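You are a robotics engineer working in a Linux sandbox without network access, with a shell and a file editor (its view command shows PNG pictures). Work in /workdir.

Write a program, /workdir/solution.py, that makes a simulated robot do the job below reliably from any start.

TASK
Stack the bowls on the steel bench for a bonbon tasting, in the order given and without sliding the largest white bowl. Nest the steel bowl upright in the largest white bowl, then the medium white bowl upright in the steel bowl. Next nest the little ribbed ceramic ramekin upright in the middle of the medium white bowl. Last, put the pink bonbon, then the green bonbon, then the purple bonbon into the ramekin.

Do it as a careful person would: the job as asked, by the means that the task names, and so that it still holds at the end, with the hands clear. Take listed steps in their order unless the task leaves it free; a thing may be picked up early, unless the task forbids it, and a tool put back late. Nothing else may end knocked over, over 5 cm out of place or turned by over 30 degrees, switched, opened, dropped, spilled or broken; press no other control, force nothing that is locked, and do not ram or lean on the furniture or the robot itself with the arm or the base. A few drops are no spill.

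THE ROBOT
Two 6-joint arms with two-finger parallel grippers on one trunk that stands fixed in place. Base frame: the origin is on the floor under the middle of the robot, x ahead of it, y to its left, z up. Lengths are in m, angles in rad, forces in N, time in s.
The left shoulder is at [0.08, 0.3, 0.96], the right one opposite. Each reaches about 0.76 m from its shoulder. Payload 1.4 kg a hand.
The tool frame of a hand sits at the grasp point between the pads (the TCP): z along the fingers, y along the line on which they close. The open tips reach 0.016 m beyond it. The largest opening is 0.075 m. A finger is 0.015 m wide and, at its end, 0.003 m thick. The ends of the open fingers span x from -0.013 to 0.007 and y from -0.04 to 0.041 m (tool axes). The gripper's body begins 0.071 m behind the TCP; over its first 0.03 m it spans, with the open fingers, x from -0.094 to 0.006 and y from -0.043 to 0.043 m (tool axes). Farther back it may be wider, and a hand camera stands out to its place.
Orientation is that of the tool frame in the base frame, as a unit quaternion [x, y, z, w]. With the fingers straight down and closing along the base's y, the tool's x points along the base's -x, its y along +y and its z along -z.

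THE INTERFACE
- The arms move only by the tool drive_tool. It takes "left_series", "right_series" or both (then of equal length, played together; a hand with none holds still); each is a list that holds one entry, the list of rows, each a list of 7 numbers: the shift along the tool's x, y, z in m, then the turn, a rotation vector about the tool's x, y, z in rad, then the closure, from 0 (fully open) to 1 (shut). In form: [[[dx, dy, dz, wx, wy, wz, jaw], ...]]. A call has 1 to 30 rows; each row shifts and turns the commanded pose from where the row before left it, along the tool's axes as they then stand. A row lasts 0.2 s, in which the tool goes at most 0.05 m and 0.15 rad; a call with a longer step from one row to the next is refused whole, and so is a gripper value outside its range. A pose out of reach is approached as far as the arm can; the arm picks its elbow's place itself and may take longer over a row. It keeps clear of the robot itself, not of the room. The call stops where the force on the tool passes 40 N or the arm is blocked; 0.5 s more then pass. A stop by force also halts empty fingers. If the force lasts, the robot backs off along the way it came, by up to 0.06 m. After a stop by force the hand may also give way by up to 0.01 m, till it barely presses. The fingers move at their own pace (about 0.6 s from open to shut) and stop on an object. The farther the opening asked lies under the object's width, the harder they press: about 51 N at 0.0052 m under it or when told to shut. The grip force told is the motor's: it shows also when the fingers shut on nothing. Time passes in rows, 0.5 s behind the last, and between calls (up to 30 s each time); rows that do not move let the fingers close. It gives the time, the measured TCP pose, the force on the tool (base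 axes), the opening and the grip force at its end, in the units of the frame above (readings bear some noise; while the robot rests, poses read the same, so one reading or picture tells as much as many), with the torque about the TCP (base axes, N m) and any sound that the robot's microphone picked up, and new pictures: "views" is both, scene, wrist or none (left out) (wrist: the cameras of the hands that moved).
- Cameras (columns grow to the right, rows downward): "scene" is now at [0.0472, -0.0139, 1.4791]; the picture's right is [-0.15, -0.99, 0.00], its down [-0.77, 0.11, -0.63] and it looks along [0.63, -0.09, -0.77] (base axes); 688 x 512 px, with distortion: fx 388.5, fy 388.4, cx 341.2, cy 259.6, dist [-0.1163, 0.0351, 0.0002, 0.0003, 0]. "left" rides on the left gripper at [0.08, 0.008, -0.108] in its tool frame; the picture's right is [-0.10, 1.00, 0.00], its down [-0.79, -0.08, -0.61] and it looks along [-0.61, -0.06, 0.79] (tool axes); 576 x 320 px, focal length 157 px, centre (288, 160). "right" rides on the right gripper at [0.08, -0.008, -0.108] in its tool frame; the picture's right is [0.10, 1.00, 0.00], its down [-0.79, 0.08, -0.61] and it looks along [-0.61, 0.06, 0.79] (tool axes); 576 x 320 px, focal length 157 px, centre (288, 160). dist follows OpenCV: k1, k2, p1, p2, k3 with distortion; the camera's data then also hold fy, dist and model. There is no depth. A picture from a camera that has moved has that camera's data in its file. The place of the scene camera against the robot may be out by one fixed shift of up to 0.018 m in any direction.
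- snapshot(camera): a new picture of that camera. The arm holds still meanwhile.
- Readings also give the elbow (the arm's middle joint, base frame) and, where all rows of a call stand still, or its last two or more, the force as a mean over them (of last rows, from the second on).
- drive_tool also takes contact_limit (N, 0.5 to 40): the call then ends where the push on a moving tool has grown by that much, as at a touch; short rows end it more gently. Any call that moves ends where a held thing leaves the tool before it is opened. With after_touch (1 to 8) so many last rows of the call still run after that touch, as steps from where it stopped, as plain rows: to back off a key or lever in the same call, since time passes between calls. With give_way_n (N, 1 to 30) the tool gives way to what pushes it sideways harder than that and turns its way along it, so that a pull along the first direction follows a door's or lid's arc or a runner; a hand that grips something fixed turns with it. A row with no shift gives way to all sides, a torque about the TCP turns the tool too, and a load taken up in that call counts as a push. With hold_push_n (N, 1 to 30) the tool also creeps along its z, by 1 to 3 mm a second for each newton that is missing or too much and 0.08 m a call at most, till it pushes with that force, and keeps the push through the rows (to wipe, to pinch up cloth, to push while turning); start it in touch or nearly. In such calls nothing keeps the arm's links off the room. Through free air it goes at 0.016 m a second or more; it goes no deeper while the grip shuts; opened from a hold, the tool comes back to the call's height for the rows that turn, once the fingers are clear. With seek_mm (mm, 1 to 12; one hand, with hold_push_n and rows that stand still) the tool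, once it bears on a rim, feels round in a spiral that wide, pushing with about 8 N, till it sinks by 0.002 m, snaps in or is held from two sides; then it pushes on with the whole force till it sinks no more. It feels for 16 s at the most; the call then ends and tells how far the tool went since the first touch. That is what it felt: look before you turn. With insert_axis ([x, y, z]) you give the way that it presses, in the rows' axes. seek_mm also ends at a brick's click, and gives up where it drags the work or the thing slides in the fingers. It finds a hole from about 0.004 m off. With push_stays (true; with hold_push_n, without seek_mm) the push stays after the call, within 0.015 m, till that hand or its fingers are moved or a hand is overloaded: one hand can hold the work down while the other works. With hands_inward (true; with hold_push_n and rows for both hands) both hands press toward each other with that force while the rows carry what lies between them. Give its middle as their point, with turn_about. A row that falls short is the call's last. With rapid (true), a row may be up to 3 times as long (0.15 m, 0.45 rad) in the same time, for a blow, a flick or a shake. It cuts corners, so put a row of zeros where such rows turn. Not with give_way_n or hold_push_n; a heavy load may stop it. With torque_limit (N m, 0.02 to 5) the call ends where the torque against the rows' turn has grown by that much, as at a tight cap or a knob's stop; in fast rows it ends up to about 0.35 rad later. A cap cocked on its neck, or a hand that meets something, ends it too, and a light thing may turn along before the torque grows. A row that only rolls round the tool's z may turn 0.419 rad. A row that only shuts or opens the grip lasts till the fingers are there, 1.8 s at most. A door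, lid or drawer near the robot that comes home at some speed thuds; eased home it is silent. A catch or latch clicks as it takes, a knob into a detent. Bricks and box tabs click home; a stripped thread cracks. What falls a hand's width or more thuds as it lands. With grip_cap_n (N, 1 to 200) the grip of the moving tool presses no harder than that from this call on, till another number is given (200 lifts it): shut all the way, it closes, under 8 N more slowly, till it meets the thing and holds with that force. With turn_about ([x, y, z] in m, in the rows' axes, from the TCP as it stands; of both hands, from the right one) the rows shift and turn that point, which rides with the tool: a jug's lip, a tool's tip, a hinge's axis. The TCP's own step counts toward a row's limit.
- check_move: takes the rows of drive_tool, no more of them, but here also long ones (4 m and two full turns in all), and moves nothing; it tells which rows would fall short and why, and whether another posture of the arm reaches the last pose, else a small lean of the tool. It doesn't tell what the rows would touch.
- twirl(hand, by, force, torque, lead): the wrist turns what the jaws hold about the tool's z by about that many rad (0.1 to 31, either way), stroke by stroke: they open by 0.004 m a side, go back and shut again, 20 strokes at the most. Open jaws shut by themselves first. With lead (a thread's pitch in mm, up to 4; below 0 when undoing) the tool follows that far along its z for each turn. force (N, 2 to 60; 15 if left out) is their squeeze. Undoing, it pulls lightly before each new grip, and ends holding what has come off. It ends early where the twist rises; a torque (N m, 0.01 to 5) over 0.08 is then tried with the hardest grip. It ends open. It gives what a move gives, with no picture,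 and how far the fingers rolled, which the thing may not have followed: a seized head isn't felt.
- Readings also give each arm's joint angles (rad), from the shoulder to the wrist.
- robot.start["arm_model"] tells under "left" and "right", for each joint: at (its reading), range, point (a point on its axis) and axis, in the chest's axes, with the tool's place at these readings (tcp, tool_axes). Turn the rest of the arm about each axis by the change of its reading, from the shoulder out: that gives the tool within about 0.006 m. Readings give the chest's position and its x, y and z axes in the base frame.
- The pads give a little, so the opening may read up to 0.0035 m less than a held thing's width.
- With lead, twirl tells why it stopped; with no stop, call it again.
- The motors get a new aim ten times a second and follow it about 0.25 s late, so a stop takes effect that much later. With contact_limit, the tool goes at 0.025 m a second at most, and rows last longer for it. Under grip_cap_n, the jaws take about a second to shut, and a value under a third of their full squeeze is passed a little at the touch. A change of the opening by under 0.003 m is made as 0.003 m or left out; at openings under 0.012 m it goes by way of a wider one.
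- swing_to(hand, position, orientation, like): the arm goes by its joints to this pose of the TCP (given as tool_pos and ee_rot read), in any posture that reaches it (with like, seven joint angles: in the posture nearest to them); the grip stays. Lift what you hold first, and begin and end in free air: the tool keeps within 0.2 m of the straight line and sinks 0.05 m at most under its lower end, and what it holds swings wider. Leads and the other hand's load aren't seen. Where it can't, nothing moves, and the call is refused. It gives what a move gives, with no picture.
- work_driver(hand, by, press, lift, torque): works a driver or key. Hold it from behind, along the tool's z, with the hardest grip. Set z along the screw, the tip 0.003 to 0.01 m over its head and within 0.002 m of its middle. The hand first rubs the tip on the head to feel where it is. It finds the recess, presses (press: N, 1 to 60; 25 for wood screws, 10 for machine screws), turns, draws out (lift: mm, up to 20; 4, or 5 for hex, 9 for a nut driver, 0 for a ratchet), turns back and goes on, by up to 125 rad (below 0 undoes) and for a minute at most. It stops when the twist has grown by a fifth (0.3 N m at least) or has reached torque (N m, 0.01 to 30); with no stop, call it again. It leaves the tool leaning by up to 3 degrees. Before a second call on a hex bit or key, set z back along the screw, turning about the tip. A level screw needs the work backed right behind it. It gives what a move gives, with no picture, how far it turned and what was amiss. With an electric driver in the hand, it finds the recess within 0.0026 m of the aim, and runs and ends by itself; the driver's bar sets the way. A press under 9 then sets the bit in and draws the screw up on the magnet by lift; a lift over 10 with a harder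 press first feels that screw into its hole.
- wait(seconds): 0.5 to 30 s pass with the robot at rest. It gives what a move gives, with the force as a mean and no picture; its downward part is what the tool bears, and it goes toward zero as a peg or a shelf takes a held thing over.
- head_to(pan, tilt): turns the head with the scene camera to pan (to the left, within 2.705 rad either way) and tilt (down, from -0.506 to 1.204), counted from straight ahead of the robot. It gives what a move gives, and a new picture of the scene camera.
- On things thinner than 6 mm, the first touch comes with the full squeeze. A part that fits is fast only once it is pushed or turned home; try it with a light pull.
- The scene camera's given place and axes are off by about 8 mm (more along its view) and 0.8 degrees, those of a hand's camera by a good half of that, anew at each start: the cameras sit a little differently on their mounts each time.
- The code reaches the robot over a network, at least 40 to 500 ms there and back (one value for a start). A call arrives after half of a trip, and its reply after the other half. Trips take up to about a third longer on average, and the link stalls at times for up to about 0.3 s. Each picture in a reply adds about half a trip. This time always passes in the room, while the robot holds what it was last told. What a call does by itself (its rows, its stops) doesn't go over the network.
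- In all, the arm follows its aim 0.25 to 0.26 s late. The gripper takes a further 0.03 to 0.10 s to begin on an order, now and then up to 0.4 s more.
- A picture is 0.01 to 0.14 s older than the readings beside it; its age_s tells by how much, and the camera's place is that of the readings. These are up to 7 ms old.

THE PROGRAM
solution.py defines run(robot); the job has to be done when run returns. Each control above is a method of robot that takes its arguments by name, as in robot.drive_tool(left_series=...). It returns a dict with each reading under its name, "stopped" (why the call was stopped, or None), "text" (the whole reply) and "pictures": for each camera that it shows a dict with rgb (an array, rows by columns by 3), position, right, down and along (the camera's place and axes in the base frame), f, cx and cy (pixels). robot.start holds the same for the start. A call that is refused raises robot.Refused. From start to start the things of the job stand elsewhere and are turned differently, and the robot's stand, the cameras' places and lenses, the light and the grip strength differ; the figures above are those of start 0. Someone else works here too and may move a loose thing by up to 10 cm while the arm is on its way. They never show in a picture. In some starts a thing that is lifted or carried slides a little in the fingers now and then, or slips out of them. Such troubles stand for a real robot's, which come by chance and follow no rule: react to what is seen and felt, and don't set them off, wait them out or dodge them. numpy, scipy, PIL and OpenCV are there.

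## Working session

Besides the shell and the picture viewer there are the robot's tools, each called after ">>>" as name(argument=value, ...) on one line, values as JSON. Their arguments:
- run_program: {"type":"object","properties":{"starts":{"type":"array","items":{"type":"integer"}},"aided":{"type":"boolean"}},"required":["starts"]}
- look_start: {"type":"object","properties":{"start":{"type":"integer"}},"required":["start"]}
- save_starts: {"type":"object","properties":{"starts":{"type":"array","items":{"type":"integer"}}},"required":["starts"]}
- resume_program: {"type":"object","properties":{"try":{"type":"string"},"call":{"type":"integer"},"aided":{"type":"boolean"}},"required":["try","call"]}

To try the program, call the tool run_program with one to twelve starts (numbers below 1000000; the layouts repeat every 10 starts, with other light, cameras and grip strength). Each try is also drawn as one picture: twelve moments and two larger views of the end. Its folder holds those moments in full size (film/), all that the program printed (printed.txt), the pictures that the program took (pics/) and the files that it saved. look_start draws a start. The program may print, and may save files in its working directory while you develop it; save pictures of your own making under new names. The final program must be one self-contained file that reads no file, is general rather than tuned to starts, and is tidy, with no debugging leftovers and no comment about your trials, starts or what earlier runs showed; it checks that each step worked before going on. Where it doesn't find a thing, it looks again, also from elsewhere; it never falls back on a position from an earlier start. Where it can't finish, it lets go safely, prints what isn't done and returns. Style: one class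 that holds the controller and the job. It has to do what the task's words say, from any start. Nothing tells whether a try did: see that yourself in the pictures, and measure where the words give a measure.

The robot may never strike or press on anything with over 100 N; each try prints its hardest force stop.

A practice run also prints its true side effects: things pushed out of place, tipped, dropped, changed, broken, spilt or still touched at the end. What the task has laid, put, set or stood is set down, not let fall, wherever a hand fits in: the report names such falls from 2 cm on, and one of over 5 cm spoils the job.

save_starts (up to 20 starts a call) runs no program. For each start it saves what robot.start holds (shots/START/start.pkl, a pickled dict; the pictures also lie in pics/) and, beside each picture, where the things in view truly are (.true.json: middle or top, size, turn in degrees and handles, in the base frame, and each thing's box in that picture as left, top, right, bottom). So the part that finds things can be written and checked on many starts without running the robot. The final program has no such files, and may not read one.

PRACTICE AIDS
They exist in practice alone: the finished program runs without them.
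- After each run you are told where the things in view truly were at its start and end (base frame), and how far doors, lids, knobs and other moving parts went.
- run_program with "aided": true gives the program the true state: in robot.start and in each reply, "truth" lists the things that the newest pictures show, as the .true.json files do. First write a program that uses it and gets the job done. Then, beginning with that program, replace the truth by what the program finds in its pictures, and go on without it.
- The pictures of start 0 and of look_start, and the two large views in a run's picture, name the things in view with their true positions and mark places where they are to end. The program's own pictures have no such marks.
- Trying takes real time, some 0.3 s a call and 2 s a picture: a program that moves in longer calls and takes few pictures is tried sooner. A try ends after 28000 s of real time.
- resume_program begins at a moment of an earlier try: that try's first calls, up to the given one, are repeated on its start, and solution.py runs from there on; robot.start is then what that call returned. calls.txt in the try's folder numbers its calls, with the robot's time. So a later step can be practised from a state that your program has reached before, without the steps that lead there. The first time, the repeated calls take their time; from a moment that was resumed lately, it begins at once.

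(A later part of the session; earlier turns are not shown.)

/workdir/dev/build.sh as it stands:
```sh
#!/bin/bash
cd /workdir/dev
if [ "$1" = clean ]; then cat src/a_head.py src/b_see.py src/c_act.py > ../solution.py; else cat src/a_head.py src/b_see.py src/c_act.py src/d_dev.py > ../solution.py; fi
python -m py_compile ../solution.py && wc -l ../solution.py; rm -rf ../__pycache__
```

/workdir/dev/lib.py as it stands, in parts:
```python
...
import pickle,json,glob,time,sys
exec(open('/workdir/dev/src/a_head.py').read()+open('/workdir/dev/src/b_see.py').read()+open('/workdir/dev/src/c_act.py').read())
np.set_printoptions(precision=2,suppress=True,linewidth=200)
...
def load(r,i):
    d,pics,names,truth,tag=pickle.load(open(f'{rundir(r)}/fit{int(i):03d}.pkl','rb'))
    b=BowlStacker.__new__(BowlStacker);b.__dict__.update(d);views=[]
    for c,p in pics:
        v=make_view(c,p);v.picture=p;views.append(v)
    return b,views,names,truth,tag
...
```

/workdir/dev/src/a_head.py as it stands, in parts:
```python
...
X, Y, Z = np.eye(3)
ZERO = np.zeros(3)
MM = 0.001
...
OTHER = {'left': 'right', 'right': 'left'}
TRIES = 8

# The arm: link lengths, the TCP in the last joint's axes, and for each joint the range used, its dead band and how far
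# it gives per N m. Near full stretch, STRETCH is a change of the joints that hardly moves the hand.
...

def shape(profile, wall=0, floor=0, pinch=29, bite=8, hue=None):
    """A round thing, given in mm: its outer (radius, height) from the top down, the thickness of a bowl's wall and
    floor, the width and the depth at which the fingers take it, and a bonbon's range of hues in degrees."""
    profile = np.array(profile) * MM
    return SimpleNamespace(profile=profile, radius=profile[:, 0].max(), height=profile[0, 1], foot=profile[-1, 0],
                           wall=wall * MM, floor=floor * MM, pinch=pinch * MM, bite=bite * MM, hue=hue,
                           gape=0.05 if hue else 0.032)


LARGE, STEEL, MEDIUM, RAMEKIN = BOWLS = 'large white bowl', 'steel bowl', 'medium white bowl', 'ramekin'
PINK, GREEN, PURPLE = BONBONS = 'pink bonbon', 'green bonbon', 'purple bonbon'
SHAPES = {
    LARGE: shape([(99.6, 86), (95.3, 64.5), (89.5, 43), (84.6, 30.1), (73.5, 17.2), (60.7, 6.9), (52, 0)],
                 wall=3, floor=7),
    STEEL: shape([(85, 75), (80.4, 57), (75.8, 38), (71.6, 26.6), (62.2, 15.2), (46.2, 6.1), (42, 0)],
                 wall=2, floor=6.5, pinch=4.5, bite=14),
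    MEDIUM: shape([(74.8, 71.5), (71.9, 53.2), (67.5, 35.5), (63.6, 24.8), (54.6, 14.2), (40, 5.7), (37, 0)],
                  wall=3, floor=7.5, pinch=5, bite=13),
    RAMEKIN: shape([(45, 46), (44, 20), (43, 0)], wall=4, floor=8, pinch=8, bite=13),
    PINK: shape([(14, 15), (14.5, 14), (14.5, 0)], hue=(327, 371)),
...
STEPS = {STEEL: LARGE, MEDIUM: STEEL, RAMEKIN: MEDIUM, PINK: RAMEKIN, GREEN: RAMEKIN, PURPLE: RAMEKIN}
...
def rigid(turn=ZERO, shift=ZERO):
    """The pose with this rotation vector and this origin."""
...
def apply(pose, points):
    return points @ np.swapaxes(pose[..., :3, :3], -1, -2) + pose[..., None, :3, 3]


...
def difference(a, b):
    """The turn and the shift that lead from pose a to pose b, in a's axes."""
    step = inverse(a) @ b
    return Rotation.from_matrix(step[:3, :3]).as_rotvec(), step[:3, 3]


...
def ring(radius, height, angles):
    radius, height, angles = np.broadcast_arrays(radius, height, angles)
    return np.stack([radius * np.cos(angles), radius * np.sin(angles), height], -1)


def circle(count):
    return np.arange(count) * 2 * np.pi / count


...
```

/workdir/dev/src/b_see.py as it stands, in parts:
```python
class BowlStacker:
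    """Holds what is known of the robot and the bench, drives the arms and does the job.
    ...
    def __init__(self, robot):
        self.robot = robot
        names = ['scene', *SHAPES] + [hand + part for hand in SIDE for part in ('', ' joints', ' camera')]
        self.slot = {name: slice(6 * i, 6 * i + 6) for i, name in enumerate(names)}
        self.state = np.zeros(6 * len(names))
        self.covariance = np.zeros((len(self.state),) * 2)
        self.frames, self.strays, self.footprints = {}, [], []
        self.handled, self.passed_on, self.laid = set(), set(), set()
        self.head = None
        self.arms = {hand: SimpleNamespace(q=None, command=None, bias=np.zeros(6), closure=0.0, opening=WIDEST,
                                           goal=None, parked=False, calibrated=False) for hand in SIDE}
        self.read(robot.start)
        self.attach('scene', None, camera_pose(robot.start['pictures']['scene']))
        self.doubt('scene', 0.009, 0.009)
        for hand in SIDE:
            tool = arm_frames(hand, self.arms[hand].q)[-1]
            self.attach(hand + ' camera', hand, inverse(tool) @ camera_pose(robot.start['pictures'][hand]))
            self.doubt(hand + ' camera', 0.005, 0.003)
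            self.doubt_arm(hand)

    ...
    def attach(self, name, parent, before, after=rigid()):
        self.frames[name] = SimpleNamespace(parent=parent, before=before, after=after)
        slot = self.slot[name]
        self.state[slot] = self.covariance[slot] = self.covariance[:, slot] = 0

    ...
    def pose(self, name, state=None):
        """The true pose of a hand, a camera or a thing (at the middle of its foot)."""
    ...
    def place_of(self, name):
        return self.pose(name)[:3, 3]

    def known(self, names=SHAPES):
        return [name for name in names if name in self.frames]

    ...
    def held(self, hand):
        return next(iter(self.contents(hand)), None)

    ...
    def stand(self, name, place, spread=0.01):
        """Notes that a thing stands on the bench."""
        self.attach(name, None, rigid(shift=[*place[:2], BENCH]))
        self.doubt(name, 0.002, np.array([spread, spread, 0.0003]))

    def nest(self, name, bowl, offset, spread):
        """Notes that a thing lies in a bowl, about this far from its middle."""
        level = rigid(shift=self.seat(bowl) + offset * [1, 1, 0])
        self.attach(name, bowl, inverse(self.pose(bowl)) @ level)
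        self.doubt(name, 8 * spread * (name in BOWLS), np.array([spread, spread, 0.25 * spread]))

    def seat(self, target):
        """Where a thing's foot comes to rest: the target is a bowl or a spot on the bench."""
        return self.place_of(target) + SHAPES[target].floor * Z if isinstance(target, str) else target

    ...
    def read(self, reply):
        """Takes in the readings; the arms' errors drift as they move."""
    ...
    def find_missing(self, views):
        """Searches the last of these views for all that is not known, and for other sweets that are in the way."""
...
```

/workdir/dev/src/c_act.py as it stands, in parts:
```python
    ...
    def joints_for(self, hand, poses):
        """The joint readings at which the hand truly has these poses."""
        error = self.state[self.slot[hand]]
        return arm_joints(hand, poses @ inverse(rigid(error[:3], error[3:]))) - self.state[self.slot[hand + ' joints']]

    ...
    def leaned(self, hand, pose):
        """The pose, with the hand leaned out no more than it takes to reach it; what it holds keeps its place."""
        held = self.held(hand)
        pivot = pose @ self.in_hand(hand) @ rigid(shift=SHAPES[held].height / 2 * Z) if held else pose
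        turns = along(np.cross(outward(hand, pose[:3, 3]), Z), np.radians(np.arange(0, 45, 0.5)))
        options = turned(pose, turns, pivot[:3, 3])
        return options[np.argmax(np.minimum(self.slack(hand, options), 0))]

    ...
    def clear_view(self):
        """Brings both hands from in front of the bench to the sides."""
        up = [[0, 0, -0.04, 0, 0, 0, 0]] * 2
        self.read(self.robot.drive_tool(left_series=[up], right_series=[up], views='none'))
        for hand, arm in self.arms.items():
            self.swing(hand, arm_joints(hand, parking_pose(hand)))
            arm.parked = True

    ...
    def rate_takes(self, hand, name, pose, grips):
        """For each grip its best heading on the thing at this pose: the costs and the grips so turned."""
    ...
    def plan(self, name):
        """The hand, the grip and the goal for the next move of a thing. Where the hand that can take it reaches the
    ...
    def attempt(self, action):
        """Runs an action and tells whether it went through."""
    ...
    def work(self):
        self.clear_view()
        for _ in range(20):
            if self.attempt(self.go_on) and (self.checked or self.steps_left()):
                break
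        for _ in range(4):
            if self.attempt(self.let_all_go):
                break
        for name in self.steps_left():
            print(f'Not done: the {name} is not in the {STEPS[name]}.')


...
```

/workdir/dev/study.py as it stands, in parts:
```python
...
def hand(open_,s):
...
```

```bash
cd /workdir/dev; python - <<'E'
import re
p='src/a_head.py';s=open(p).read()
s=s.replace("""TRIES = 8
""","""TRIES = 8
MARGINS = 0.003, 0.007  # the least and the wished gap between the hand and the things
""")
s=s.replace('''def shape(profile, wall=0, floor=0, pinch=29, bite=8, hue=None):
    """A round thing, given in mm: its outer (radius, height) from the top down, the thickness of a bowl's wall and
    floor, the width and the depth at which the fingers take it, and a bonbon's range of hues in degrees."""
    profile = np.array(profile) * MM
    return SimpleNamespace(profile=profile, radius=profile[:, 0].max(), height=profile[0, 1], foot=profile[-1, 0],
                           wall=wall * MM, floor=floor * MM, pinch=pinch * MM, bite=bite * MM, hue=hue,
                           gape=0.05 if hue else 0.032)
''','''def shape(profile, wall=0, floor=0, pinch=29, bite=8, play=0, hue=None):
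    """A round thing, given in mm: its outer (radius, height) from the top down, the thickness of a bowl's wall and
    floor, the width and the depth at which the fingers take it, how far off the middle a bowl may be nested, and a
    bonbon's range of hues in degrees. Its weight is in N."""
    profile = np.array(profile) * MM
    return SimpleNamespace(profile=profile, radius=profile[:, 0].max(), height=profile[0, 1], foot=profile[-1, 0],
                           wall=wall * MM, floor=floor * MM, pinch=pinch * MM, bite=bite * MM, play=play * MM, hue=hue,
                           gape=0.05 if hue else 0.032, weight=0.1 if hue else 2.0)
''')
s=s.replace("wall=2, floor=6.5, pinch=4.5, bite=14)","wall=2, floor=6.5, pinch=4.5, bite=14, play=4.5)")
s=s.replace("wall=3, floor=7.5, pinch=5, bite=13)","wall=3, floor=7.5, pinch=5, bite=13, play=3.5)")
s=s.replace("wall=4, floor=8, pinch=8, bite=13)","wall=4, floor=8, pinch=8, bite=13, play=2.5)")
open(p,'w').write(s)
p='src/b_see.py';s=open(p).read()
s=s.replace("""        self.head = None
""","""        self.head, self.tries, self.checked = None, Counter(), False
""")
s=s.replace("goal=None, parked=False","parked=False")
open(p,'w').write(s)
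E
cat > src/d_dev.py <<'E'

# ---- development logging ----
import pickle, time, traceback
np.set_printoptions(precision=1, suppress=True, linewidth=220, floatmode='fixed')
_make_view = make_view
def make_view(camera, picture):
    v = _make_view(camera, picture); v.picture = picture; return v
def tname(o):
    n = o['name']
    if n == 'mixing bowl': return LARGE if max(o['size']) > .19 else STEEL
    if o['centre'][0] > .78 and 'bonbon' in n: return None
    return {'weighing bowl': MEDIUM, 'ramekin': RAMEKIN, 'heart bonbon': PINK, 'pointed bonbon': GREEN, 'domed bonbon': PURPLE}.get(n)
class Proxy:
    def __init__(s, robot):
        s.r = robot; s.start = robot.start; s.Refused = robot.Refused; s.log = []; s.truth = {}; s.last = robot.start
    def __getattr__(s, name):
        def call(**kw):
            r = getattr(s.r, name)(**kw)
            s.log.append((name, kw, {k: v for k, v in r.items() if k != 'pictures'}))
            if 'time' in r and 'left_tool_pos' in r: s.last = r
            if r.get('truth'): s.truth.update({tname(o): o for o in r['truth']})
            if r.get('stopped') or any('sound' in k or 'heard' in k for k in r): print('   !!', len(s.log), name, r.get('stopped'), {k: v for k, v in r.items() if 'sound' in k or 'heard' in k})
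            return r
        return call
class Dev(BowlStacker):
    nfit = 0; tag = ''
    def say(s, *a): print(f'[{len(s.robot.log):3d} {s.robot.last["time"]:5.0f}s]', *a, flush=True)
    def marks(s, pairs, state):
        r = super().marks(pairs, state); s.sups = getattr(s, 'sups', []) + [{(m.name, m.view.camera): m.support for m in r}]; return r
    def go_on(s):
        s.say('GO ON'); return super().go_on()
    def update(s, views, hands=()):
        d = {k: v for k, v in s.__dict__.items() if k != 'robot'}; names = s.known() + list(hands)
        pickle.dump((d, [(v.camera, v.picture) for v in views], names, s.robot.truth, s.tag), open(f'fit{s.nfit:03d}.pkl', 'wb'))
        s.sups = []; r = super().update(views, hands)
        out = ''
        for n in names:
            a = [next((f'{u[n, v.camera] * 100:.0f}' + ('' if u is s.sups[-1] else 'x') for u in s.sups[::-1] if (n, v.camera) in u), '-') for v in views]
            if set(a) != {'-'}: out += f' {n[:3]} ' + '/'.join(a) + (' GONE' if n in r and r[n].gone else '')
        T = s.robot.truth
        if LARGE in T and LARGE in s.frames:
            mid = lambda n: apply(s.pose(n), Z[None] * SHAPES[n].height / 2)[0]
            off = mid(LARGE) - T[LARGE]['centre']
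            if s.tag in T and s.tag in s.frames:
                out += f' | {s.tag[:3]} err {(mid(s.tag) - T[s.tag]["centre"] - off) * 1e3} tilt {np.degrees(np.arccos(min(s.pose(s.tag)[2, 2], 1))):.0f}/{T[s.tag].get("tilt")} rel {(np.array(T[s.tag]["centre"]) - T[LARGE]["centre"]) * 1e3} lar {np.array(T[LARGE]["centre"][:2]) * 1e3}'
        s.say(f'  fit{s.nfit}' + out); s.nfit += 1
        return r
    def follow(s, hand, poses, pace, corrections):
        n = len(s.robot.log); super().follow(hand, poses, pace, corrections)
        want = s.leaned(hand, poses[-1]); got = s.pose(hand)
        s.say(f'    move {hand[0]} to {want[:3, 3] * 1e3} miss {(got[:3, 3] - want[:3, 3]) * 1e3} {np.degrees(np.linalg.norm(difference(want, got)[0])):.1f}deg lean {np.degrees(np.linalg.norm(difference(want, poses[-1])[0])):.0f} calls {len(s.robot.log) - n} bias {(s.arms[hand].bias * 1e3).round().astype(int)}')
    def set_jaws(s, hand, opening, force=200):
        p = s.place_of(hand); super().set_jaws(hand, opening, force); s.say(f'    jaws {hand[0]} {opening * 1e3:.1f} -> {s.arms[hand].opening * 1e3:.1f} F {s.robot.last[hand + "_gripper_force"]} moved {(s.place_of(hand) - p) * 1e3}')
    def let_go(s, hand, opening):
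        p = s.place_of(hand); super().let_go(hand, opening); s.say(f'    let go, moved {(s.place_of(hand) - p) * 1e3}')
    def take(s, hand, name, grip):
        s.tag = name; s.say('TAKE', hand, name, 'pitch %.0f' % np.degrees(np.arccos(-grip[2, 2]))); return super().take(hand, name, grip)
    def lay(s, hand, target):
        s.tag = s.held(hand); s.say('LAY', hand, s.tag, target if isinstance(target, str) else target * 1e3); return super().lay(hand, target)
    def rate_lays(s, hand, name, target, grips):
        r = super().rate_lays(hand, name, target, grips)
        if len(grips) == 1: s.say(f'  release cost {r[0][0]:.1f} at {r[1][0][:3, 3] * 1e3} tilt {np.degrees(np.arccos(min(r[1][0][2, 2], 1))):.0f}')
        return r
def run(robot):
    p = Proxy(robot); b = Dev(p); t0 = time.time()
    try: b.work()
    except Exception: print(traceback.format_exc()[-900:])
    print('real', round(time.time() - t0), 'cpu', round(time.process_time()), 'robot', round(p.last['time']))
    pickle.dump(p.log, open('log.pkl', 'wb'))
E
./build.sh
cat > t_survey.py <<'E'
from lib import *
def tname(o):
    n=o['name']
    if n=='mixing bowl': return LARGE if o['size'][0]>.19 else STEEL
    if o['centre'][0]>.77 and 'bonbon' in n: return None
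    return {'weighing bowl':MEDIUM,'ramekin':RAMEKIN,'heart bonbon':PINK,'pointed bonbon':GREEN,'domed bonbon':PURPLE}.get(n)
if __name__=='__main__':
  for i in range(int(sys.argv[1]),int(sys.argv[2])):
    s=pickle.load(open(f'../shots/{i}/start.pkl','rb'));T={tname(o):o for o in json.load(open(glob.glob(f'../shots/{i}/pics/*scene*.true.json')[0]))['things']}
    b=BowlStacker(SimpleNamespace(start=s));t=time.time();v=make_view('scene',s['pictures']['scene'])
    b.find_missing([v]);V=b.update([v])
    off=b.place_of(LARGE)[:2]-T[LARGE]['centre'][:2] if LARGE in b.frames else 0
    out=f'{i:2d} {time.time()-t:.1f}s g{v.grain:.2f} st{len(b.strays)}'
    for n in SHAPES:
        out+=f' | {n[:3]} '+(('%3.0f %3.0f'%tuple((b.place_of(n)[:2]-T[n]['centre'][:2]-off*(n!=LARGE))*1e3) if n in T else '  ?   ?')+' %.2f'%V[n].support if n in b.frames else ' -- missing ' if n in T else ' -- (hidden)')
    print(out)
E
python t_survey.py 0 20 > /tmp/s1.txt & python t_survey.py 20 40 > /tmp/s2.txt; wait; cat /tmp/s1.txt /tmp/s2.txt
```

```text
1330 ../solution.py
 0 1.7s g0.69 st0 | lar -21  10 0.89 | ste  -2   0 0.92 | med   0   1 0.91 | ram  -- missing  | pin  -2  -2 1.00 | gre   0   3 1.00 | pur  -1   1 1.00
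 1 1.4s g0.73 st0 | lar -10  21 0.97 | ste  -1  -0 0.85 | med  -2   0 0.91 | ram  -- missing  | pin   1   1 1.00 | gre  -1  -0 1.00 | pur  -2  -1 1.00
 2 1.4s g0.55 st0 | lar  -9 -13 0.95 | ste  -5   0 0.71 | med   2  -0 0.87 | ram   4   0 0.88 | pin  -- missing  | gre   2   1 1.00 | pur   0  -0 1.00
 3 1.4s g0.53 st0 | lar  -1   3 0.98 | ste  -1  -0 0.87 | med  -1   1 0.93 | ram  -- missing  | pin  -2  -3 1.00 | gre  -1   1 1.00 | pur  -3   0 1.00
 4 1.5s g0.53 st1 | lar  -7  20 0.94 | ste  -1   0 0.81 | med  -1   1 0.96 | ram  -0   3 0.89 | pin  -2   3 1.00 | gre  -2   0 1.00 | pur  -2   0 1.00
 5 1.5s g0.81 st0 | lar  -3 -11 0.95 | ste  -0  -0 0.82 | med   0  -0 0.89 | ram   1  -0 0.95 | pin  -3  -3 1.00 | gre  -- missing  | pur  -2  -1 1.00
 6 1.4s g0.77 st0 | lar  -9   9 0.97 | ste   6   1 0.78 | med  -7   1 0.88 | ram  -- missing  | pin   2  -0 1.00 | gre  -5  -3 1.00 | pur  -6  -4 1.00
 7 1.4s g0.76 st1 | lar  -6  18 0.95 | ste   0   1 0.81 | med  -1   1 0.94 | ram  -1   3 0.94 | pin  -3  -1 1.00 | gre  -- (hidden) | pur  -3  -1 1.00
 8 1.4s g0.70 st1 | lar  10   0 0.95 | ste  -5  -1 0.86 | med   3  -1 0.91 | ram   8   1 0.86 | pin   0   1 1.00 | gre  -- missing  | pur   2   1 1.00
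 9 1.3s g0.69 st0 | lar  10   9 0.91 | ste  -2   2 0.87 | med   0  -0 0.90 | ram  -- missing  | pin  -1  -2 1.00 | gre   0   0 1.00 | pur  -2  -0 1.00
10 1.3s g0.42 st0 | lar -15   6 0.98 | ste   2  -1 0.84 | med  -2   0 0.95 | ram  -- missing  | pin   0  -2 1.00 | gre  -3  -0 1.00 | pur  -4  -1 1.00
11 1.3s g0.55 st0 | lar  -6  15 0.98 | ste  -4   0 0.78 | med   0   1 0.89 | ram  -- missing  | pin   0   2 1.00 | gre   1   0 1.00 | pur  -0   0 1.00
12 1.4s g0.51 st0 | lar   6  10 0.94 | ste   2   0 0.85 | med  -2   1 0.93 | ram  -3   0 0.95 | pin  -- missing  | gre  -2  -1 1.00 | pur  -3  -2 1.00
13 1.4s g0.49 st1 | lar -12  -8 0.95 | ste  -3   0 0.83 | med   1   0 0.91 | ram  -- missing  | pin  -3  -2 1.00 | gre   2   2 1.00 | pur  -1   1 1.00
14 1.4s g0.45 st1 | lar  -3 -15 0.95 | ste  -3  -1 0.82 | med   2  -0 0.95 | ram  -- missing  | pin  -4   5 1.00 | gre   1   1 1.00 | pur   1  -0 1.00
15 1.5s g0.72 st1 | lar  -6 -11 0.95 | ste  -4  -0 0.83 | med   2   1 0.95 | ram   5   2 0.95 | pin  -5  -2 1.00 | gre  -- missing  | pur   1   2 1.00
16 1.4s g0.43 st0 | lar -24   4 0.96 | ste  -2  -1 0.77 | med  -1   1 0.87 | ram  -- missing  | pin  -1   1 1.00 | gre   2   0 1.00 | pur  -2   0 1.00
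17 1.3s g0.42 st0 | lar   2  11 0.95 | ste   1   2 0.82 | med  -3   1 0.89 | ram  -- missing  | pin  -1  -3 1.00 | gre -15 -11 0.00 | pur  -4  -3 1.00
18 1.3s g0.46 st0 | lar -26  -2 0.95 | ste   1   0 0.81 | med  -4   2 0.95 | ram  -6   3 1.00 | pin   5  -3 1.00 | gre  -- missing  | pur  -5   0 1.00
19 1.3s g0.52 st1 | lar -20  -5 0.96 | ste   1  -1 0.87 | med  -1   0 0.92 | ram  -2   0 0.93 | pin  -1  -3 1.00 | gre  -2   0 1.00 | pur  -2  -1 1.00
20 1.6s g0.52 st0 | lar  -0 -10 0.97 | ste  -3  -0 0.82 | med   1  -1 0.88 | ram  -- missing  | pin  -3  -2 1.00 | gre   1   0 1.00 | pur  -1   0 1.00
21 1.3s g0.83 st0 | lar -23  -7 0.95 | ste  -6   0 0.86 | med   3  -1 0.95 | ram  -- missing  | pin  -2   3 1.00 | gre   2   2 1.00 | pur   1   1 1.00
22 1.3s g0.50 st0 | lar  -3   4 0.99 | ste  -3   0 0.73 | med  -0  -1 0.87 | ram   1  -0 0.89 | pin  -- missing  | gre  -0  -1 1.00 | pur  -2  -1 1.00
23 1.4s g0.77 st0 | lar  -6  10 0.95 | ste  -1  -1 0.84 | med  -0   0 0.93 | ram  -- missing  | pin  -1  -3 1.00 | gre   0   0 1.00 | pur  -1   0 1.00
24 1.4s g0.72 st1 | lar  12  -3 0.92 | ste   1   0 0.83 | med  -0  -1 0.90 | ram  -0  -1 0.90 | pin  -1   3 1.00 | gre  -1  -2 1.00 | pur  -2  -1 1.00
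25 1.4s g0.73 st1 | lar   3 -10 0.92 | ste  -2  -0 0.84 | med   1   0 0.93 | ram   3   1 0.94 | pin  -3  -2 1.00 | gre  -- missing  | pur  -0   0 1.00
26 1.4s g0.76 st0 | lar -20  -8 0.95 | ste  -4  -0 0.76 | med   1  -0 0.94 | ram  -- missing  | pin  -1   1 1.00 | gre   3   1 1.00 | pur  -1   0 1.00
27 1.2s g0.45 st0 | lar -34  -1 0.95 | ste  -1   2 0.85 | med   0   0 0.89 | ram  -- missing  | pin  -4  -0 1.00 | gre  -- missing  | pur  -2  -1 1.00
28 1.4s g0.53 st0 | lar  -4  -1 0.95 | ste  -0   0 0.77 | med  -2   1 0.95 | ram  -2   2 0.95 | pin   4  -2 1.00 | gre  -- missing  | pur  -3   1 1.00
29 1.3s g0.75 st1 | lar  -5  -5 0.93 | ste  -4   0 0.84 | med   2   0 0.91 | ram  -- missing  | pin  -3  -1 1.00 | gre   2   1 1.00 | pur   0   0 1.00
30 1.2s g0.67 st0 | lar -23   6 0.97 | ste   4  -1 0.84 | med  -4   0 0.93 | ram  -- missing  | pin   2  -3 1.00 | gre  -5  -1 1.00 | pur  -5  -1 1.00
31 1.3s g0.63 st0 | lar  -5   3 0.96 | ste  -- missing  | med   1  -1 0.88 | ram  -- missing  | pin  -0   3 1.00 | gre   0  -1 1.00 | pur   0  -1 1.00
32 1.3s g0.57 st0 | lar -10   8 0.94 | ste  -5   0 0.79 | med   2  -1 0.95 | ram   3   1 0.94 | pin   ?   ? 1.00 | gre   2   1 1.00 | pur  -1  -0 1.00
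33 1.3s g0.41 st1 | lar  -4  -1 0.89 | ste   3   0 0.89 | med  -3   2 0.93 | ram  -- missing  | pin   2  -2 1.00 | gre  -5   2 1.00 | pur  -5  -0 1.00
34 1.3s g0.66 st0 | lar -11  -9 0.89 | ste  -0  -1 0.79 | med   1  -1 0.91 | ram   1  -2 0.94 | pin  -2   3 1.00 | gre  -1  -1 1.00 | pur  -0  -1 1.00
35 1.4s g0.41 st1 | lar   4  -4 0.91 | ste   3  -1 0.87 | med  -3   1 0.92 | ram  -4   2 0.84 | pin  -1  -4 1.00 | gre  -- (hidden) | pur  -4  -1 1.00
36 1.4s g0.49 st0 | lar -12   9 0.97 | ste   1   0 0.82 | med  -3   1 0.93 | ram  -- missing  | pin   1   1 1.00 | gre   0  -1 1.00 | pur  -2  -1 1.00
37 1.4s g0.48 st0 | lar -22   7 0.94 | ste  -2   1 0.90 | med   1   1 0.93 | ram   2   3 0.93 | pin  -4  -1 1.00 | gre  -- missing  | pur  -1   0 1.00
38 1.3s g0.66 st0 | lar  -4   3 0.94 | ste  -3  -0 0.86 | med   1   1 0.97 | ram   1   5 1.00 | pin   2  -1 1.00 | gre  -- (hidden) | pur  -1   2 1.00
39 1.4s g0.57 st1 | lar -16  -7 0.97 | ste  -4   1 0.87 | med   2  -0 0.90 | ram  -- missing  | pin  -1  -2 1.00 | gre   3  -0 1.00 | pur   1   0 1.00
```

```bash
cd /workdir/dev; cat > t_plan.py <<'E'
from t_survey import *
def layout(i):
    T={}
    for j in range(i%10,40,10):
        for f in glob.glob(f'../shots/{j}/pics/*.true.json'):
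            for o in json.load(open(f))['things']:
                if tname(o): T.setdefault(tname(o),o['centre'])
    return T
if __name__=='__main__':
  for i in map(int,sys.argv[1:]):
    s=pickle.load(open(f'../shots/{i}/start.pkl','rb'));T=layout(i)
    b=BowlStacker(SimpleNamespace(start=s));print('LAYOUT',i,{k[:3]:tuple(v[:2]) for k,v in T.items()})
    for n in T: b.stand(n,np.array(T[n]));b.footprints+=list(b.place_of(n)+ring(SHAPES[n].foot,0,circle(12)))
    for n,tg in STEPS.items():
        if n not in T: b.nest(n,tg,ZERO,0.001);continue
        while b.frames[n].parent!=tg:
            t=time.time()
            try: h,g,goal=b.plan(n)
            except RuntimeError as e: print(e);b.nest(n,tg,ZERO,0.001);break
            t=time.time()-t
            P=b.pose(n)@g;ct=b.rate_takes(h,n,b.pose(n),g[None])[0][0];b.attach(n,h,np.eye(4));c,r=b.rate_lays(h,n,goal,g[None]);r=r[0];Q=rigid(shift=b.seat(goal))@r@g
            pit=lambda P:np.degrees(np.arccos(-P[2,2]))
            print(f' {n[:6]:6} {h:5} {goal if not isinstance(goal,str) else ""} take c{ct:.1f} pitch {pit(P):.0f} q{b.joints_for(h,P)[[2,4,5]].round(2)} | lay c{c[0]:.1f} pitch {pit(Q):.0f} tilt {np.degrees(np.arccos(min(r[2,2],1))):.0f} off {(r[:3,3]*1e3).round(0)} q{b.joints_for(h,Q)[[2,4,5]].round(2)} {t:.1f}s')
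            if isinstance(goal,str): b.nest(n,tg,r[:3,3]*(n in BONBONS),0.001)
            else: b.stand(n,goal);b.passed_on.add(n)
E
python t_plan.py 0 1 2 3 4 > /tmp/s1.txt & python t_plan.py 5 6 7 8 9 > /tmp/s2.txt; wait; cat /tmp/s1.txt /tmp/s2.txt
```

```text
LAYOUT 0 {'ste': (0.594, -0.348), 'lar': (0.581, -0.038), 'med': (0.64, 0.16), 'ram': (0.61, 0.351), 'pin': (0.544, -0.197), 'gre': (0.531, 0.236), 'pur': (0.517, 0.135)}
 steel  right  take c0.2 pitch 46 q[ 1.6   0.94 -1.14] | lay c1.4 pitch 46 tilt 0 off [5. 0. 1.] q[ 1.22  0.9  -1.24] 1.4s
 medium left   take c0.2 pitch 64 q[ 1.67  0.96 -0.52] | lay c2.0 pitch 64 tilt 0 off [2. 2. 4.] q[ 1.49  0.98 -0.5 ] 1.4s
 rameki left   take c0.2 pitch 48 q[ 1.42  0.99 -0.69] | lay c1.2 pitch 48 tilt 0 off [0. 0. 3.] q[ 0.87  1.1  -0.52] 1.4s
 pink b right  take c0.2 pitch 40 q[ 1.4   1.01 -0.84] | lay c4.3 pitch 45 tilt 7 off [ 6. 21.  6.] q[ 0.73  1.05 -0.73] 1.8s
 green  left   take c0.2 pitch 40 q[ 1.58  1.06 -0.73] | lay c6.4 pitch 47 tilt 7 off [ 18. -12.   6.] q[ 0.66  1.51 -0.08] 1.7s
 purple right  take c0.8 pitch 48 q[ 1.    1.47 -0.09] | lay c9.5 pitch 34 tilt 14 off [-15.  -6.  17.] q[0.74 1.58 0.01] 2.0s
LAYOUT 1 {'ste': (0.711, -0.399), 'lar': (0.69, -0.06), 'med': (0.746, 0.182), 'ram': (0.657, 0.369), 'pin': (0.59, -0.182), 'gre': (0.566, 0.141), 'pur': (0.627, 0.132)}
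 steel  right  take c0.2 pitch 57 q[ 1.15  0.91 -0.83] | lay c1.7 pitch 57 tilt 0 off [5. 0. 4.] q[ 0.99  1.   -0.72] 0.7s
 medium left   take c0.3 pitch 64 q[ 0.99  0.99 -0.5 ] | lay c4.0 pitch 67 tilt 3 off [2. 2. 8.] q[ 0.76  1.26 -0.33] 0.6s
 rameki left   take c0.3 pitch 60 q[ 1.14  1.   -0.34] | lay c12.3 pitch 76 tilt 16 off [ 0.  0. 19.] q[ 0.66  1.21 -0.13] 0.6s
 pink b right  take c0.2 pitch 44 q[ 1.24  1.01 -0.7 ] | lay c14.4 pitch 58 tilt 14 off [ 9. 12. 19.] q[ 0.62  1.44 -0.14] 0.5s
 green  left  [0.58 0.06 0.9 ] take c0.2 pitch 48 q[ 1.48  1.01 -0.59] | lay c0.2 pitch 48 tilt 0 off [0. 0. 0.] q[ 1.12  0.97 -0.67] 0.5s
 green  right  take c0.7 pitch 48 q[ 0.88  1.26 -0.29] | lay c19.4 pitch 61 tilt 14 off [21. -3. 20.] q[0.67 1.86 0.26] 0.4s
 purple left  [0.58 0.06 0.9 ] take c0.3 pitch 48 q[ 1.02  1.01 -0.6 ] | lay c0.2 pitch 48 tilt 0 off [0. 0. 0.] q[ 1.12  0.97 -0.67] 0.7s
 purple right  take c0.7 pitch 48 q[ 0.88  1.26 -0.29] | lay c19.2 pitch 55 tilt 7 off [-12. -12.  28.] q[ 0.72  1.31 -0.23] 0.6s
LAYOUT 2 {'ste': (0.687, -0.357), 'lar': (0.64, -0.06), 'med': (0.685, 0.137), 'ram': (0.565, 0.283), 'pin': (0.515, -0.287), 'gre': (0.516, 0.179), 'pur': (0.527, 0.072)}
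 steel  right  take c0.2 pitch 57 q[ 1.34  0.88 -0.86] | lay c1.5 pitch 57 tilt 0 off [5. 0. 4.] q[ 1.26  0.84 -0.92] 1.0s
 medium left   take c0.3 pitch 64 q[ 1.41  1.08 -0.43] | lay c2.1 pitch 64 tilt 0 off [2. 2. 4.] q[ 1.08  1.18 -0.37] 1.0s
 rameki left   take c0.2 pitch 60 q[ 1.96  0.94 -0.48] | lay c3.7 pitch 60 tilt 0 off [ 0.  0. 11.] q[ 0.75  1.18 -0.29] 0.9s
 pink b right  take c0.2 pitch 48 q[ 1.87  0.99 -0.63] | lay c8.4 pitch 48 tilt 0 off [18. -3.  9.] q[0.63 1.75 0.16] 0.9s
 green  left  [0.53 0.02 0.9 ] take c0.2 pitch 48 q[ 1.77  0.97 -0.66] | lay c0.2 pitch 48 tilt 0 off [0. 0. 0.] q[ 1.31  0.96 -0.68] 1.1s
 green  right  take c0.6 pitch 48 q[ 1.48  1.56 -0.01] | lay c11.2 pitch 54 tilt 7 off [ 6. 18. 16.] q[ 0.7   1.05 -0.52] 1.0s
 purple right  take c0.5 pitch 44 q[ 1.01  1.21 -0.41] | lay c14.3 pitch 44 tilt 0 off [-15.  -6.  23.] q[ 0.79  1.56 -0.01] 1.3s
LAYOUT 3 {'ste': (0.675, -0.392), 'lar': (0.584, -0.062), 'med': (0.64, 0.16), 'ram': (0.587, 0.397), 'pin': (0.601, -0.262), 'gre': (0.599, 0.286), 'pur': (0.518, 0.139)}
 steel  right  take c0.2 pitch 50 q[ 1.15  0.9  -1.08] | lay c1.4 pitch 50 tilt 0 off [5. 0. 3.] q[ 1.35  0.85 -1.17] 1.3s
 medium left   take c0.2 pitch 64 q[ 1.67  0.96 -0.52] | lay c2.0 pitch 64 tilt 0 off [2. 2. 4.] q[ 1.36  0.9  -0.57] 1.3s
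 rameki left   take c0.2 pitch 48 q[ 1.52  0.98 -0.7 ] | lay c1.5 pitch 48 tilt 0 off [0. 0. 3.] q[ 0.78  1.29 -0.32] 1.3s
 pink b right  take c0.3 pitch 40 q[ 1.16  1.08 -0.69] | lay c4.4 pitch 45 tilt 7 off [ 6. 21.  6.] q[ 0.7   1.   -0.83] 1.7s
 green  left   take c0.2 pitch 44 q[ 1.25  1.   -0.73] | lay c7.1 pitch 51 tilt 7 off [ 18. -12.  10.] q[ 0.67  1.51 -0.06] 1.7s
 purple right  take c0.8 pitch 48 q[ 0.9   1.32 -0.23] | lay c8.9 pitch 34 tilt 14 off [-15.  -6.  17.] q[0.84 1.58 0.01] 2.0s
LAYOUT 4 {'ste': (0.625, -0.5), 'lar': (0.64, -0.16), 'med': (0.668, 0.123), 'ram': (0.7, 0.347), 'pin': (0.521, -0.322), 'gre': (0.526, 0.072), 'pur': (0.616, -0.02)}
 steel  right  take c0.2 pitch 46 q[ 1.24  0.96 -1.11] | lay c1.4 pitch 46 tilt 0 off [5. 0. 1.] q[ 1.15  0.92 -1.19] 1.0s
 medium left   take c0.2 pitch 64 q[ 1.45  0.92 -0.55] | lay c6.2 pitch 70 tilt 6 off [ 2.  2. 10.] q[ 0.62  1.47 -0.23] 0.9s
 rameki left  [0.63 0.09 0.9 ] take c0.2 pitch 60 q[ 1.15  0.94 -0.48] | lay c0.2 pitch 60 tilt 0 off [0. 0. 0.] q[ 1.41  0.95 -0.47] 0.9s
 rameki right  take c0.8 pitch 60 q[ 0.79  1.19 -0.28] | lay c2.7 pitch 53 tilt 8 off [0. 0. 6.] q[ 1.15  1.03 -0.41] 0.7s
 pink b right  take c0.2 pitch 48 q[ 1.79  0.94 -0.72] | lay c5.2 pitch 48 tilt 0 off [12. 15.  5.] q[ 0.9   1.19 -0.37] 1.0s
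 green  right  take c0.4 pitch 48 q[ 1.01  1.04 -0.56] | lay c10.2 pitch 53 tilt 7 off [ 15. -12.  15.] q[0.85 2.22 0.71] 1.0s
 purple right  take c1.1 pitch 48 q[0.9  1.97 0.39] | lay c12.6 pitch 41 tilt 7 off [-15.  -3.  20.] q[0.96 1.69 0.11] 1.3s
LAYOUT 5 {'ste': (0.582, -0.401), 'lar': (0.64, -0.11), 'med': (0.67, 0.11), 'ram': (0.678, 0.277), 'pin': (0.531, -0.272), 'gre': (0.545, 0.321), 'pur': (0.533, 0.119)}
 steel  right  take c0.2 pitch 46 q[ 1.62  0.93 -1.16] | lay c1.5 pitch 46 tilt 0 off [5. 0. 1.] q[ 1.05  0.93 -1.17] 1.0s
 medium left   take c0.2 pitch 64 q[ 1.42  0.94 -0.54] | lay c2.5 pitch 64 tilt 0 off [2. 2. 4.] q[ 0.77  1.05 -0.45] 0.9s
 rameki left  [0.57 0.04 0.9 ] take c0.2 pitch 60 q[ 1.28  0.88 -0.54] | lay c0.2 pitch 60 tilt 0 off [0. 0. 0.] q[ 1.59  0.89 -0.53] 0.9s
 rameki right  take c0.4 pitch 48 q[ 0.94  0.98 -0.7 ] | lay c1.1 pitch 48 tilt 0 off [0. 0. 3.] q[ 0.97  1.09 -0.54] 0.7s
 pink b right  take c0.2 pitch 48 q[ 1.75  0.95 -0.69] | lay c6.5 pitch 48 tilt 0 off [ 9. 12.  5.] q[ 0.76  1.18 -0.38] 1.0s
 green  left  [0.54 0.02 0.9 ] take c0.2 pitch 48 q[ 1.73  1.01 -0.61] | lay c0.2 pitch 48 tilt 0 off [0. 0. 0.] q[ 1.27  0.98 -0.65] 1.0s
 green  right  take c0.4 pitch 48 q[ 1.35  1.24 -0.31] | lay c11.4 pitch 54 tilt 7 off [18. -9. 16.] q[0.92 2.07 0.5 ] 0.9s
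 purple right  take c0.7 pitch 48 q[ 0.9   1.29 -0.26] | lay c14.4 pitch 41 tilt 7 off [-15.  -3.  20.] q[0.77 1.76 0.18] 1.2s
LAYOUT 6 {'ste': (0.677, -0.273), 'lar': (0.64, -0.01), 'med': (0.67, 0.207), 'ram': (0.61, 0.399), 'pin': (0.633, -0.135), 'gre': (0.513, 0.17), 'pur': (0.525, 0.124)}
 steel  right  take c0.2 pitch 57 q[ 1.45  0.92 -0.81] | lay c1.6 pitch 57 tilt 0 off [5. 0. 4.] q[ 1.17  0.92 -0.81] 1.1s
 medium left   take c0.2 pitch 60 q[ 1.45  0.92 -0.63] | lay c1.9 pitch 60 tilt 0 off [4. 0. 3.] q[ 1.01  0.84 -0.72] 0.9s
 rameki left   take c0.2 pitch 52 q[ 1.47  0.93 -0.66] | lay c2.1 pitch 52 tilt 0 off [0. 0. 6.] q[ 0.7   1.25 -0.31] 0.9s
 pink b right  take c0.9 pitch 48 q[ 0.68  0.9  -0.8 ] | lay c10.6 pitch 55 tilt 7 off [ 9. 12. 14.] q[ 0.78  1.36 -0.19] 0.9s
 green  left   take c0.2 pitch 44 q[ 1.6   0.94 -0.86] | lay c10.6 pitch 58 tilt 14 off [21. -9. 18.] q[ 0.77  1.56 -0.01] 0.9s
 purple right  take c0.7 pitch 48 q[ 0.88  1.23 -0.33] | lay c15.9 pitch 48 tilt 0 off [-12.  -6.  21.] q[ 0.73  1.53 -0.03] 1.2s
LAYOUT 7 {'ste': (0.707, -0.208), 'lar': (0.69, -0.01), 'med': (0.722, 0.205), 'ram': (0.74, 0.437), 'pin': (0.575, -0.195), 'pur': (0.565, 0.123), 'gre': (0.588, 0.367)}
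 steel  right  take c0.2 pitch 57 q[ 1.21  0.94 -0.79] | lay c1.9 pitch 57 tilt 0 off [5. 0. 4.] q[ 0.79  1.02 -0.71] 0.7s
 medium left   take c0.2 pitch 64 q[ 1.16  0.86 -0.6 ] | lay c2.4 pitch 64 tilt 0 off [2. 2. 4.] q[ 0.83  0.97 -0.51] 0.7s
 rameki left   take c0.9 pitch 60 q[ 0.75  1.17 -0.29] | lay c6.5 pitch 63 tilt 3 off [ 0.  2. 14.] q[ 0.7   1.42 -0.13] 0.6s
 pink b right  take c0.2 pitch 48 q[ 1.5   1.   -0.61] | lay c19.2 pitch 62 tilt 14 off [12. -3. 23.] q[0.61 1.63 0.06] 0.5s
 green  left   take c0.2 pitch 48 q[ 1.41  0.96 -0.68] | lay c28.8 pitch 62 tilt 14 off [-6. 18. 33.] q[ 0.7   1.32 -0.21] 0.5s
 purple right  take c1.6 pitch 48 q[ 0.65  1.57 -0.  ] | lay c26.8 pitch 62 tilt 14 off [-18. -12.  35.] q[ 0.96  1.42 -0.13] 0.6s
LAYOUT 8 {'ste': (0.722, -0.327), 'lar': (0.647, -0.088), 'med': (0.713, 0.152), 'ram': (0.682, 0.343), 'pin': (0.562, -0.251), 'gre': (0.568, 0.348), 'pur': (0.598, 0.166)}
 steel  right  take c0.2 pitch 57 q[ 1.13  0.93 -0.8 ] | lay c1.5 pitch 57 tilt 0 off [5. 0. 4.] q[ 1.24  0.8  -0.98] 0.9s
 medium left   take c0.2 pitch 64 q[ 1.15  0.85 -0.61] | lay c2.4 pitch 64 tilt 0 off [2. 2. 4.] q[ 0.84  1.02 -0.48] 0.9s
 rameki left  [0.6  0.08 0.9 ] take c0.2 pitch 60 q[ 1.23  0.86 -0.56] | lay c0.2 pitch 60 tilt 0 off [0. 0. 0.] q[ 1.53  0.89 -0.53] 0.8s
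 rameki right  take c0.8 pitch 52 q[ 0.78  1.17 -0.38] | lay c1.5 pitch 52 tilt 0 off [0. 0. 6.] q[ 0.96  1.03 -0.54] 0.7s
 pink b right  take c0.2 pitch 44 q[ 1.47  0.99 -0.75] | lay c7.7 pitch 50 tilt 7 off [12. 12.  9.] q[ 0.77  1.24 -0.35] 0.9s
 green  left  [0.58 0.06 0.9 ] take c0.2 pitch 48 q[ 1.5   0.92 -0.76] | lay c0.3 pitch 48 tilt 0 off [0. 0. 0.] q[ 1.06  0.93 -0.73] 0.9s
 green  right  take c0.8 pitch 48 q[ 0.98  1.49 -0.07] | lay c11.8 pitch 54 tilt 7 off [18. -9. 16.] q[0.63 2.13 0.58] 0.8s
 purple left  [0.57 0.05 0.9 ] take c0.2 pitch 48 q[ 1.19  0.92 -0.75] | lay c0.3 pitch 48 tilt 0 off [0. 0. 0.] q[ 1.08  0.92 -0.75] 1.1s
 purple right  take c0.8 pitch 44 q[ 0.95  1.49 -0.08] | lay c13.9 pitch 44 tilt 0 off [-15.  -6.  23.] q[ 0.84  1.54 -0.03] 1.1s
LAYOUT 9 {'ste': (0.648, -0.429), 'lar': (0.64, -0.11), 'med': (0.64, 0.11), 'ram': (0.567, 0.324), 'pin': (0.524, -0.238), 'gre': (0.634, 0.218), 'pur': (0.517, 0.081)}
 steel  right  take c0.2 pitch 57 q[ 1.49  0.84 -0.91] | lay c1.5 pitch 57 tilt 0 off [5. 0. 4.] q[ 1.44  0.95 -0.78] 1.0s
 medium right  take c0.6 pitch 64 q[ 0.83  1.   -0.49] | lay c2.0 pitch 64 tilt 0 off [4. 0. 4.] q[ 1.51  0.89 -0.57] 1.0s
 rameki left  [0.58 0.04 0.9 ] take c0.2 pitch 56 q[ 1.88  0.99 -0.5 ] | lay c0.2 pitch 56 tilt 0 off [0. 0. 0.] q[ 1.49  0.99 -0.5 ] 0.9s
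 rameki right  take c0.4 pitch 48 q[ 0.92  1.04 -0.61] | lay c1.0 pitch 48 tilt 0 off [0. 0. 3.] q[ 0.96  1.08 -0.56] 0.7s
 pink b right  take c0.2 pitch 48 q[ 1.76  0.94 -0.71] | lay c6.5 pitch 48 tilt 0 off [ 9. 12.  5.] q[ 0.77  1.19 -0.36] 1.0s
 green  left  [0.53 0.01 0.9 ] take c0.2 pitch 48 q[ 1.15  1.03 -0.57] | lay c0.2 pitch 48 tilt 0 off [0. 0. 0.] q[ 1.26  0.95 -0.7 ] 1.0s
 green  right  take c0.4 pitch 48 q[ 1.44  1.24 -0.32] | lay c11.3 pitch 54 tilt 7 off [18. -9. 16.] q[0.92 2.07 0.5 ] 0.9s
 purple right  take c0.4 pitch 48 q[ 1.05  1.05 -0.54] | lay c14.1 pitch 41 tilt 7 off [-15.  -3.  20.] q[0.79 1.71 0.13] 1.3s
```

```bash
cd /workdir; ls shots/31/pics
```

```text
000_left.json
000_left.png
000_left.true.json
000_right.json
000_right.png
000_right.true.json
000_scene.json
000_scene.png
000_scene.true.json
```

```bash
cd /workdir/dev; python - <<'E'
p='src/c_act.py';s=open(p).read()
s=s.replace("""        self.clear_view()
        for _ in range(20):""","""        self.attempt(self.clear_view)
        for _ in range(30):""")
open(p,'w').write(s)
E
./build.sh
```

```text
1330 ../solution.py
```

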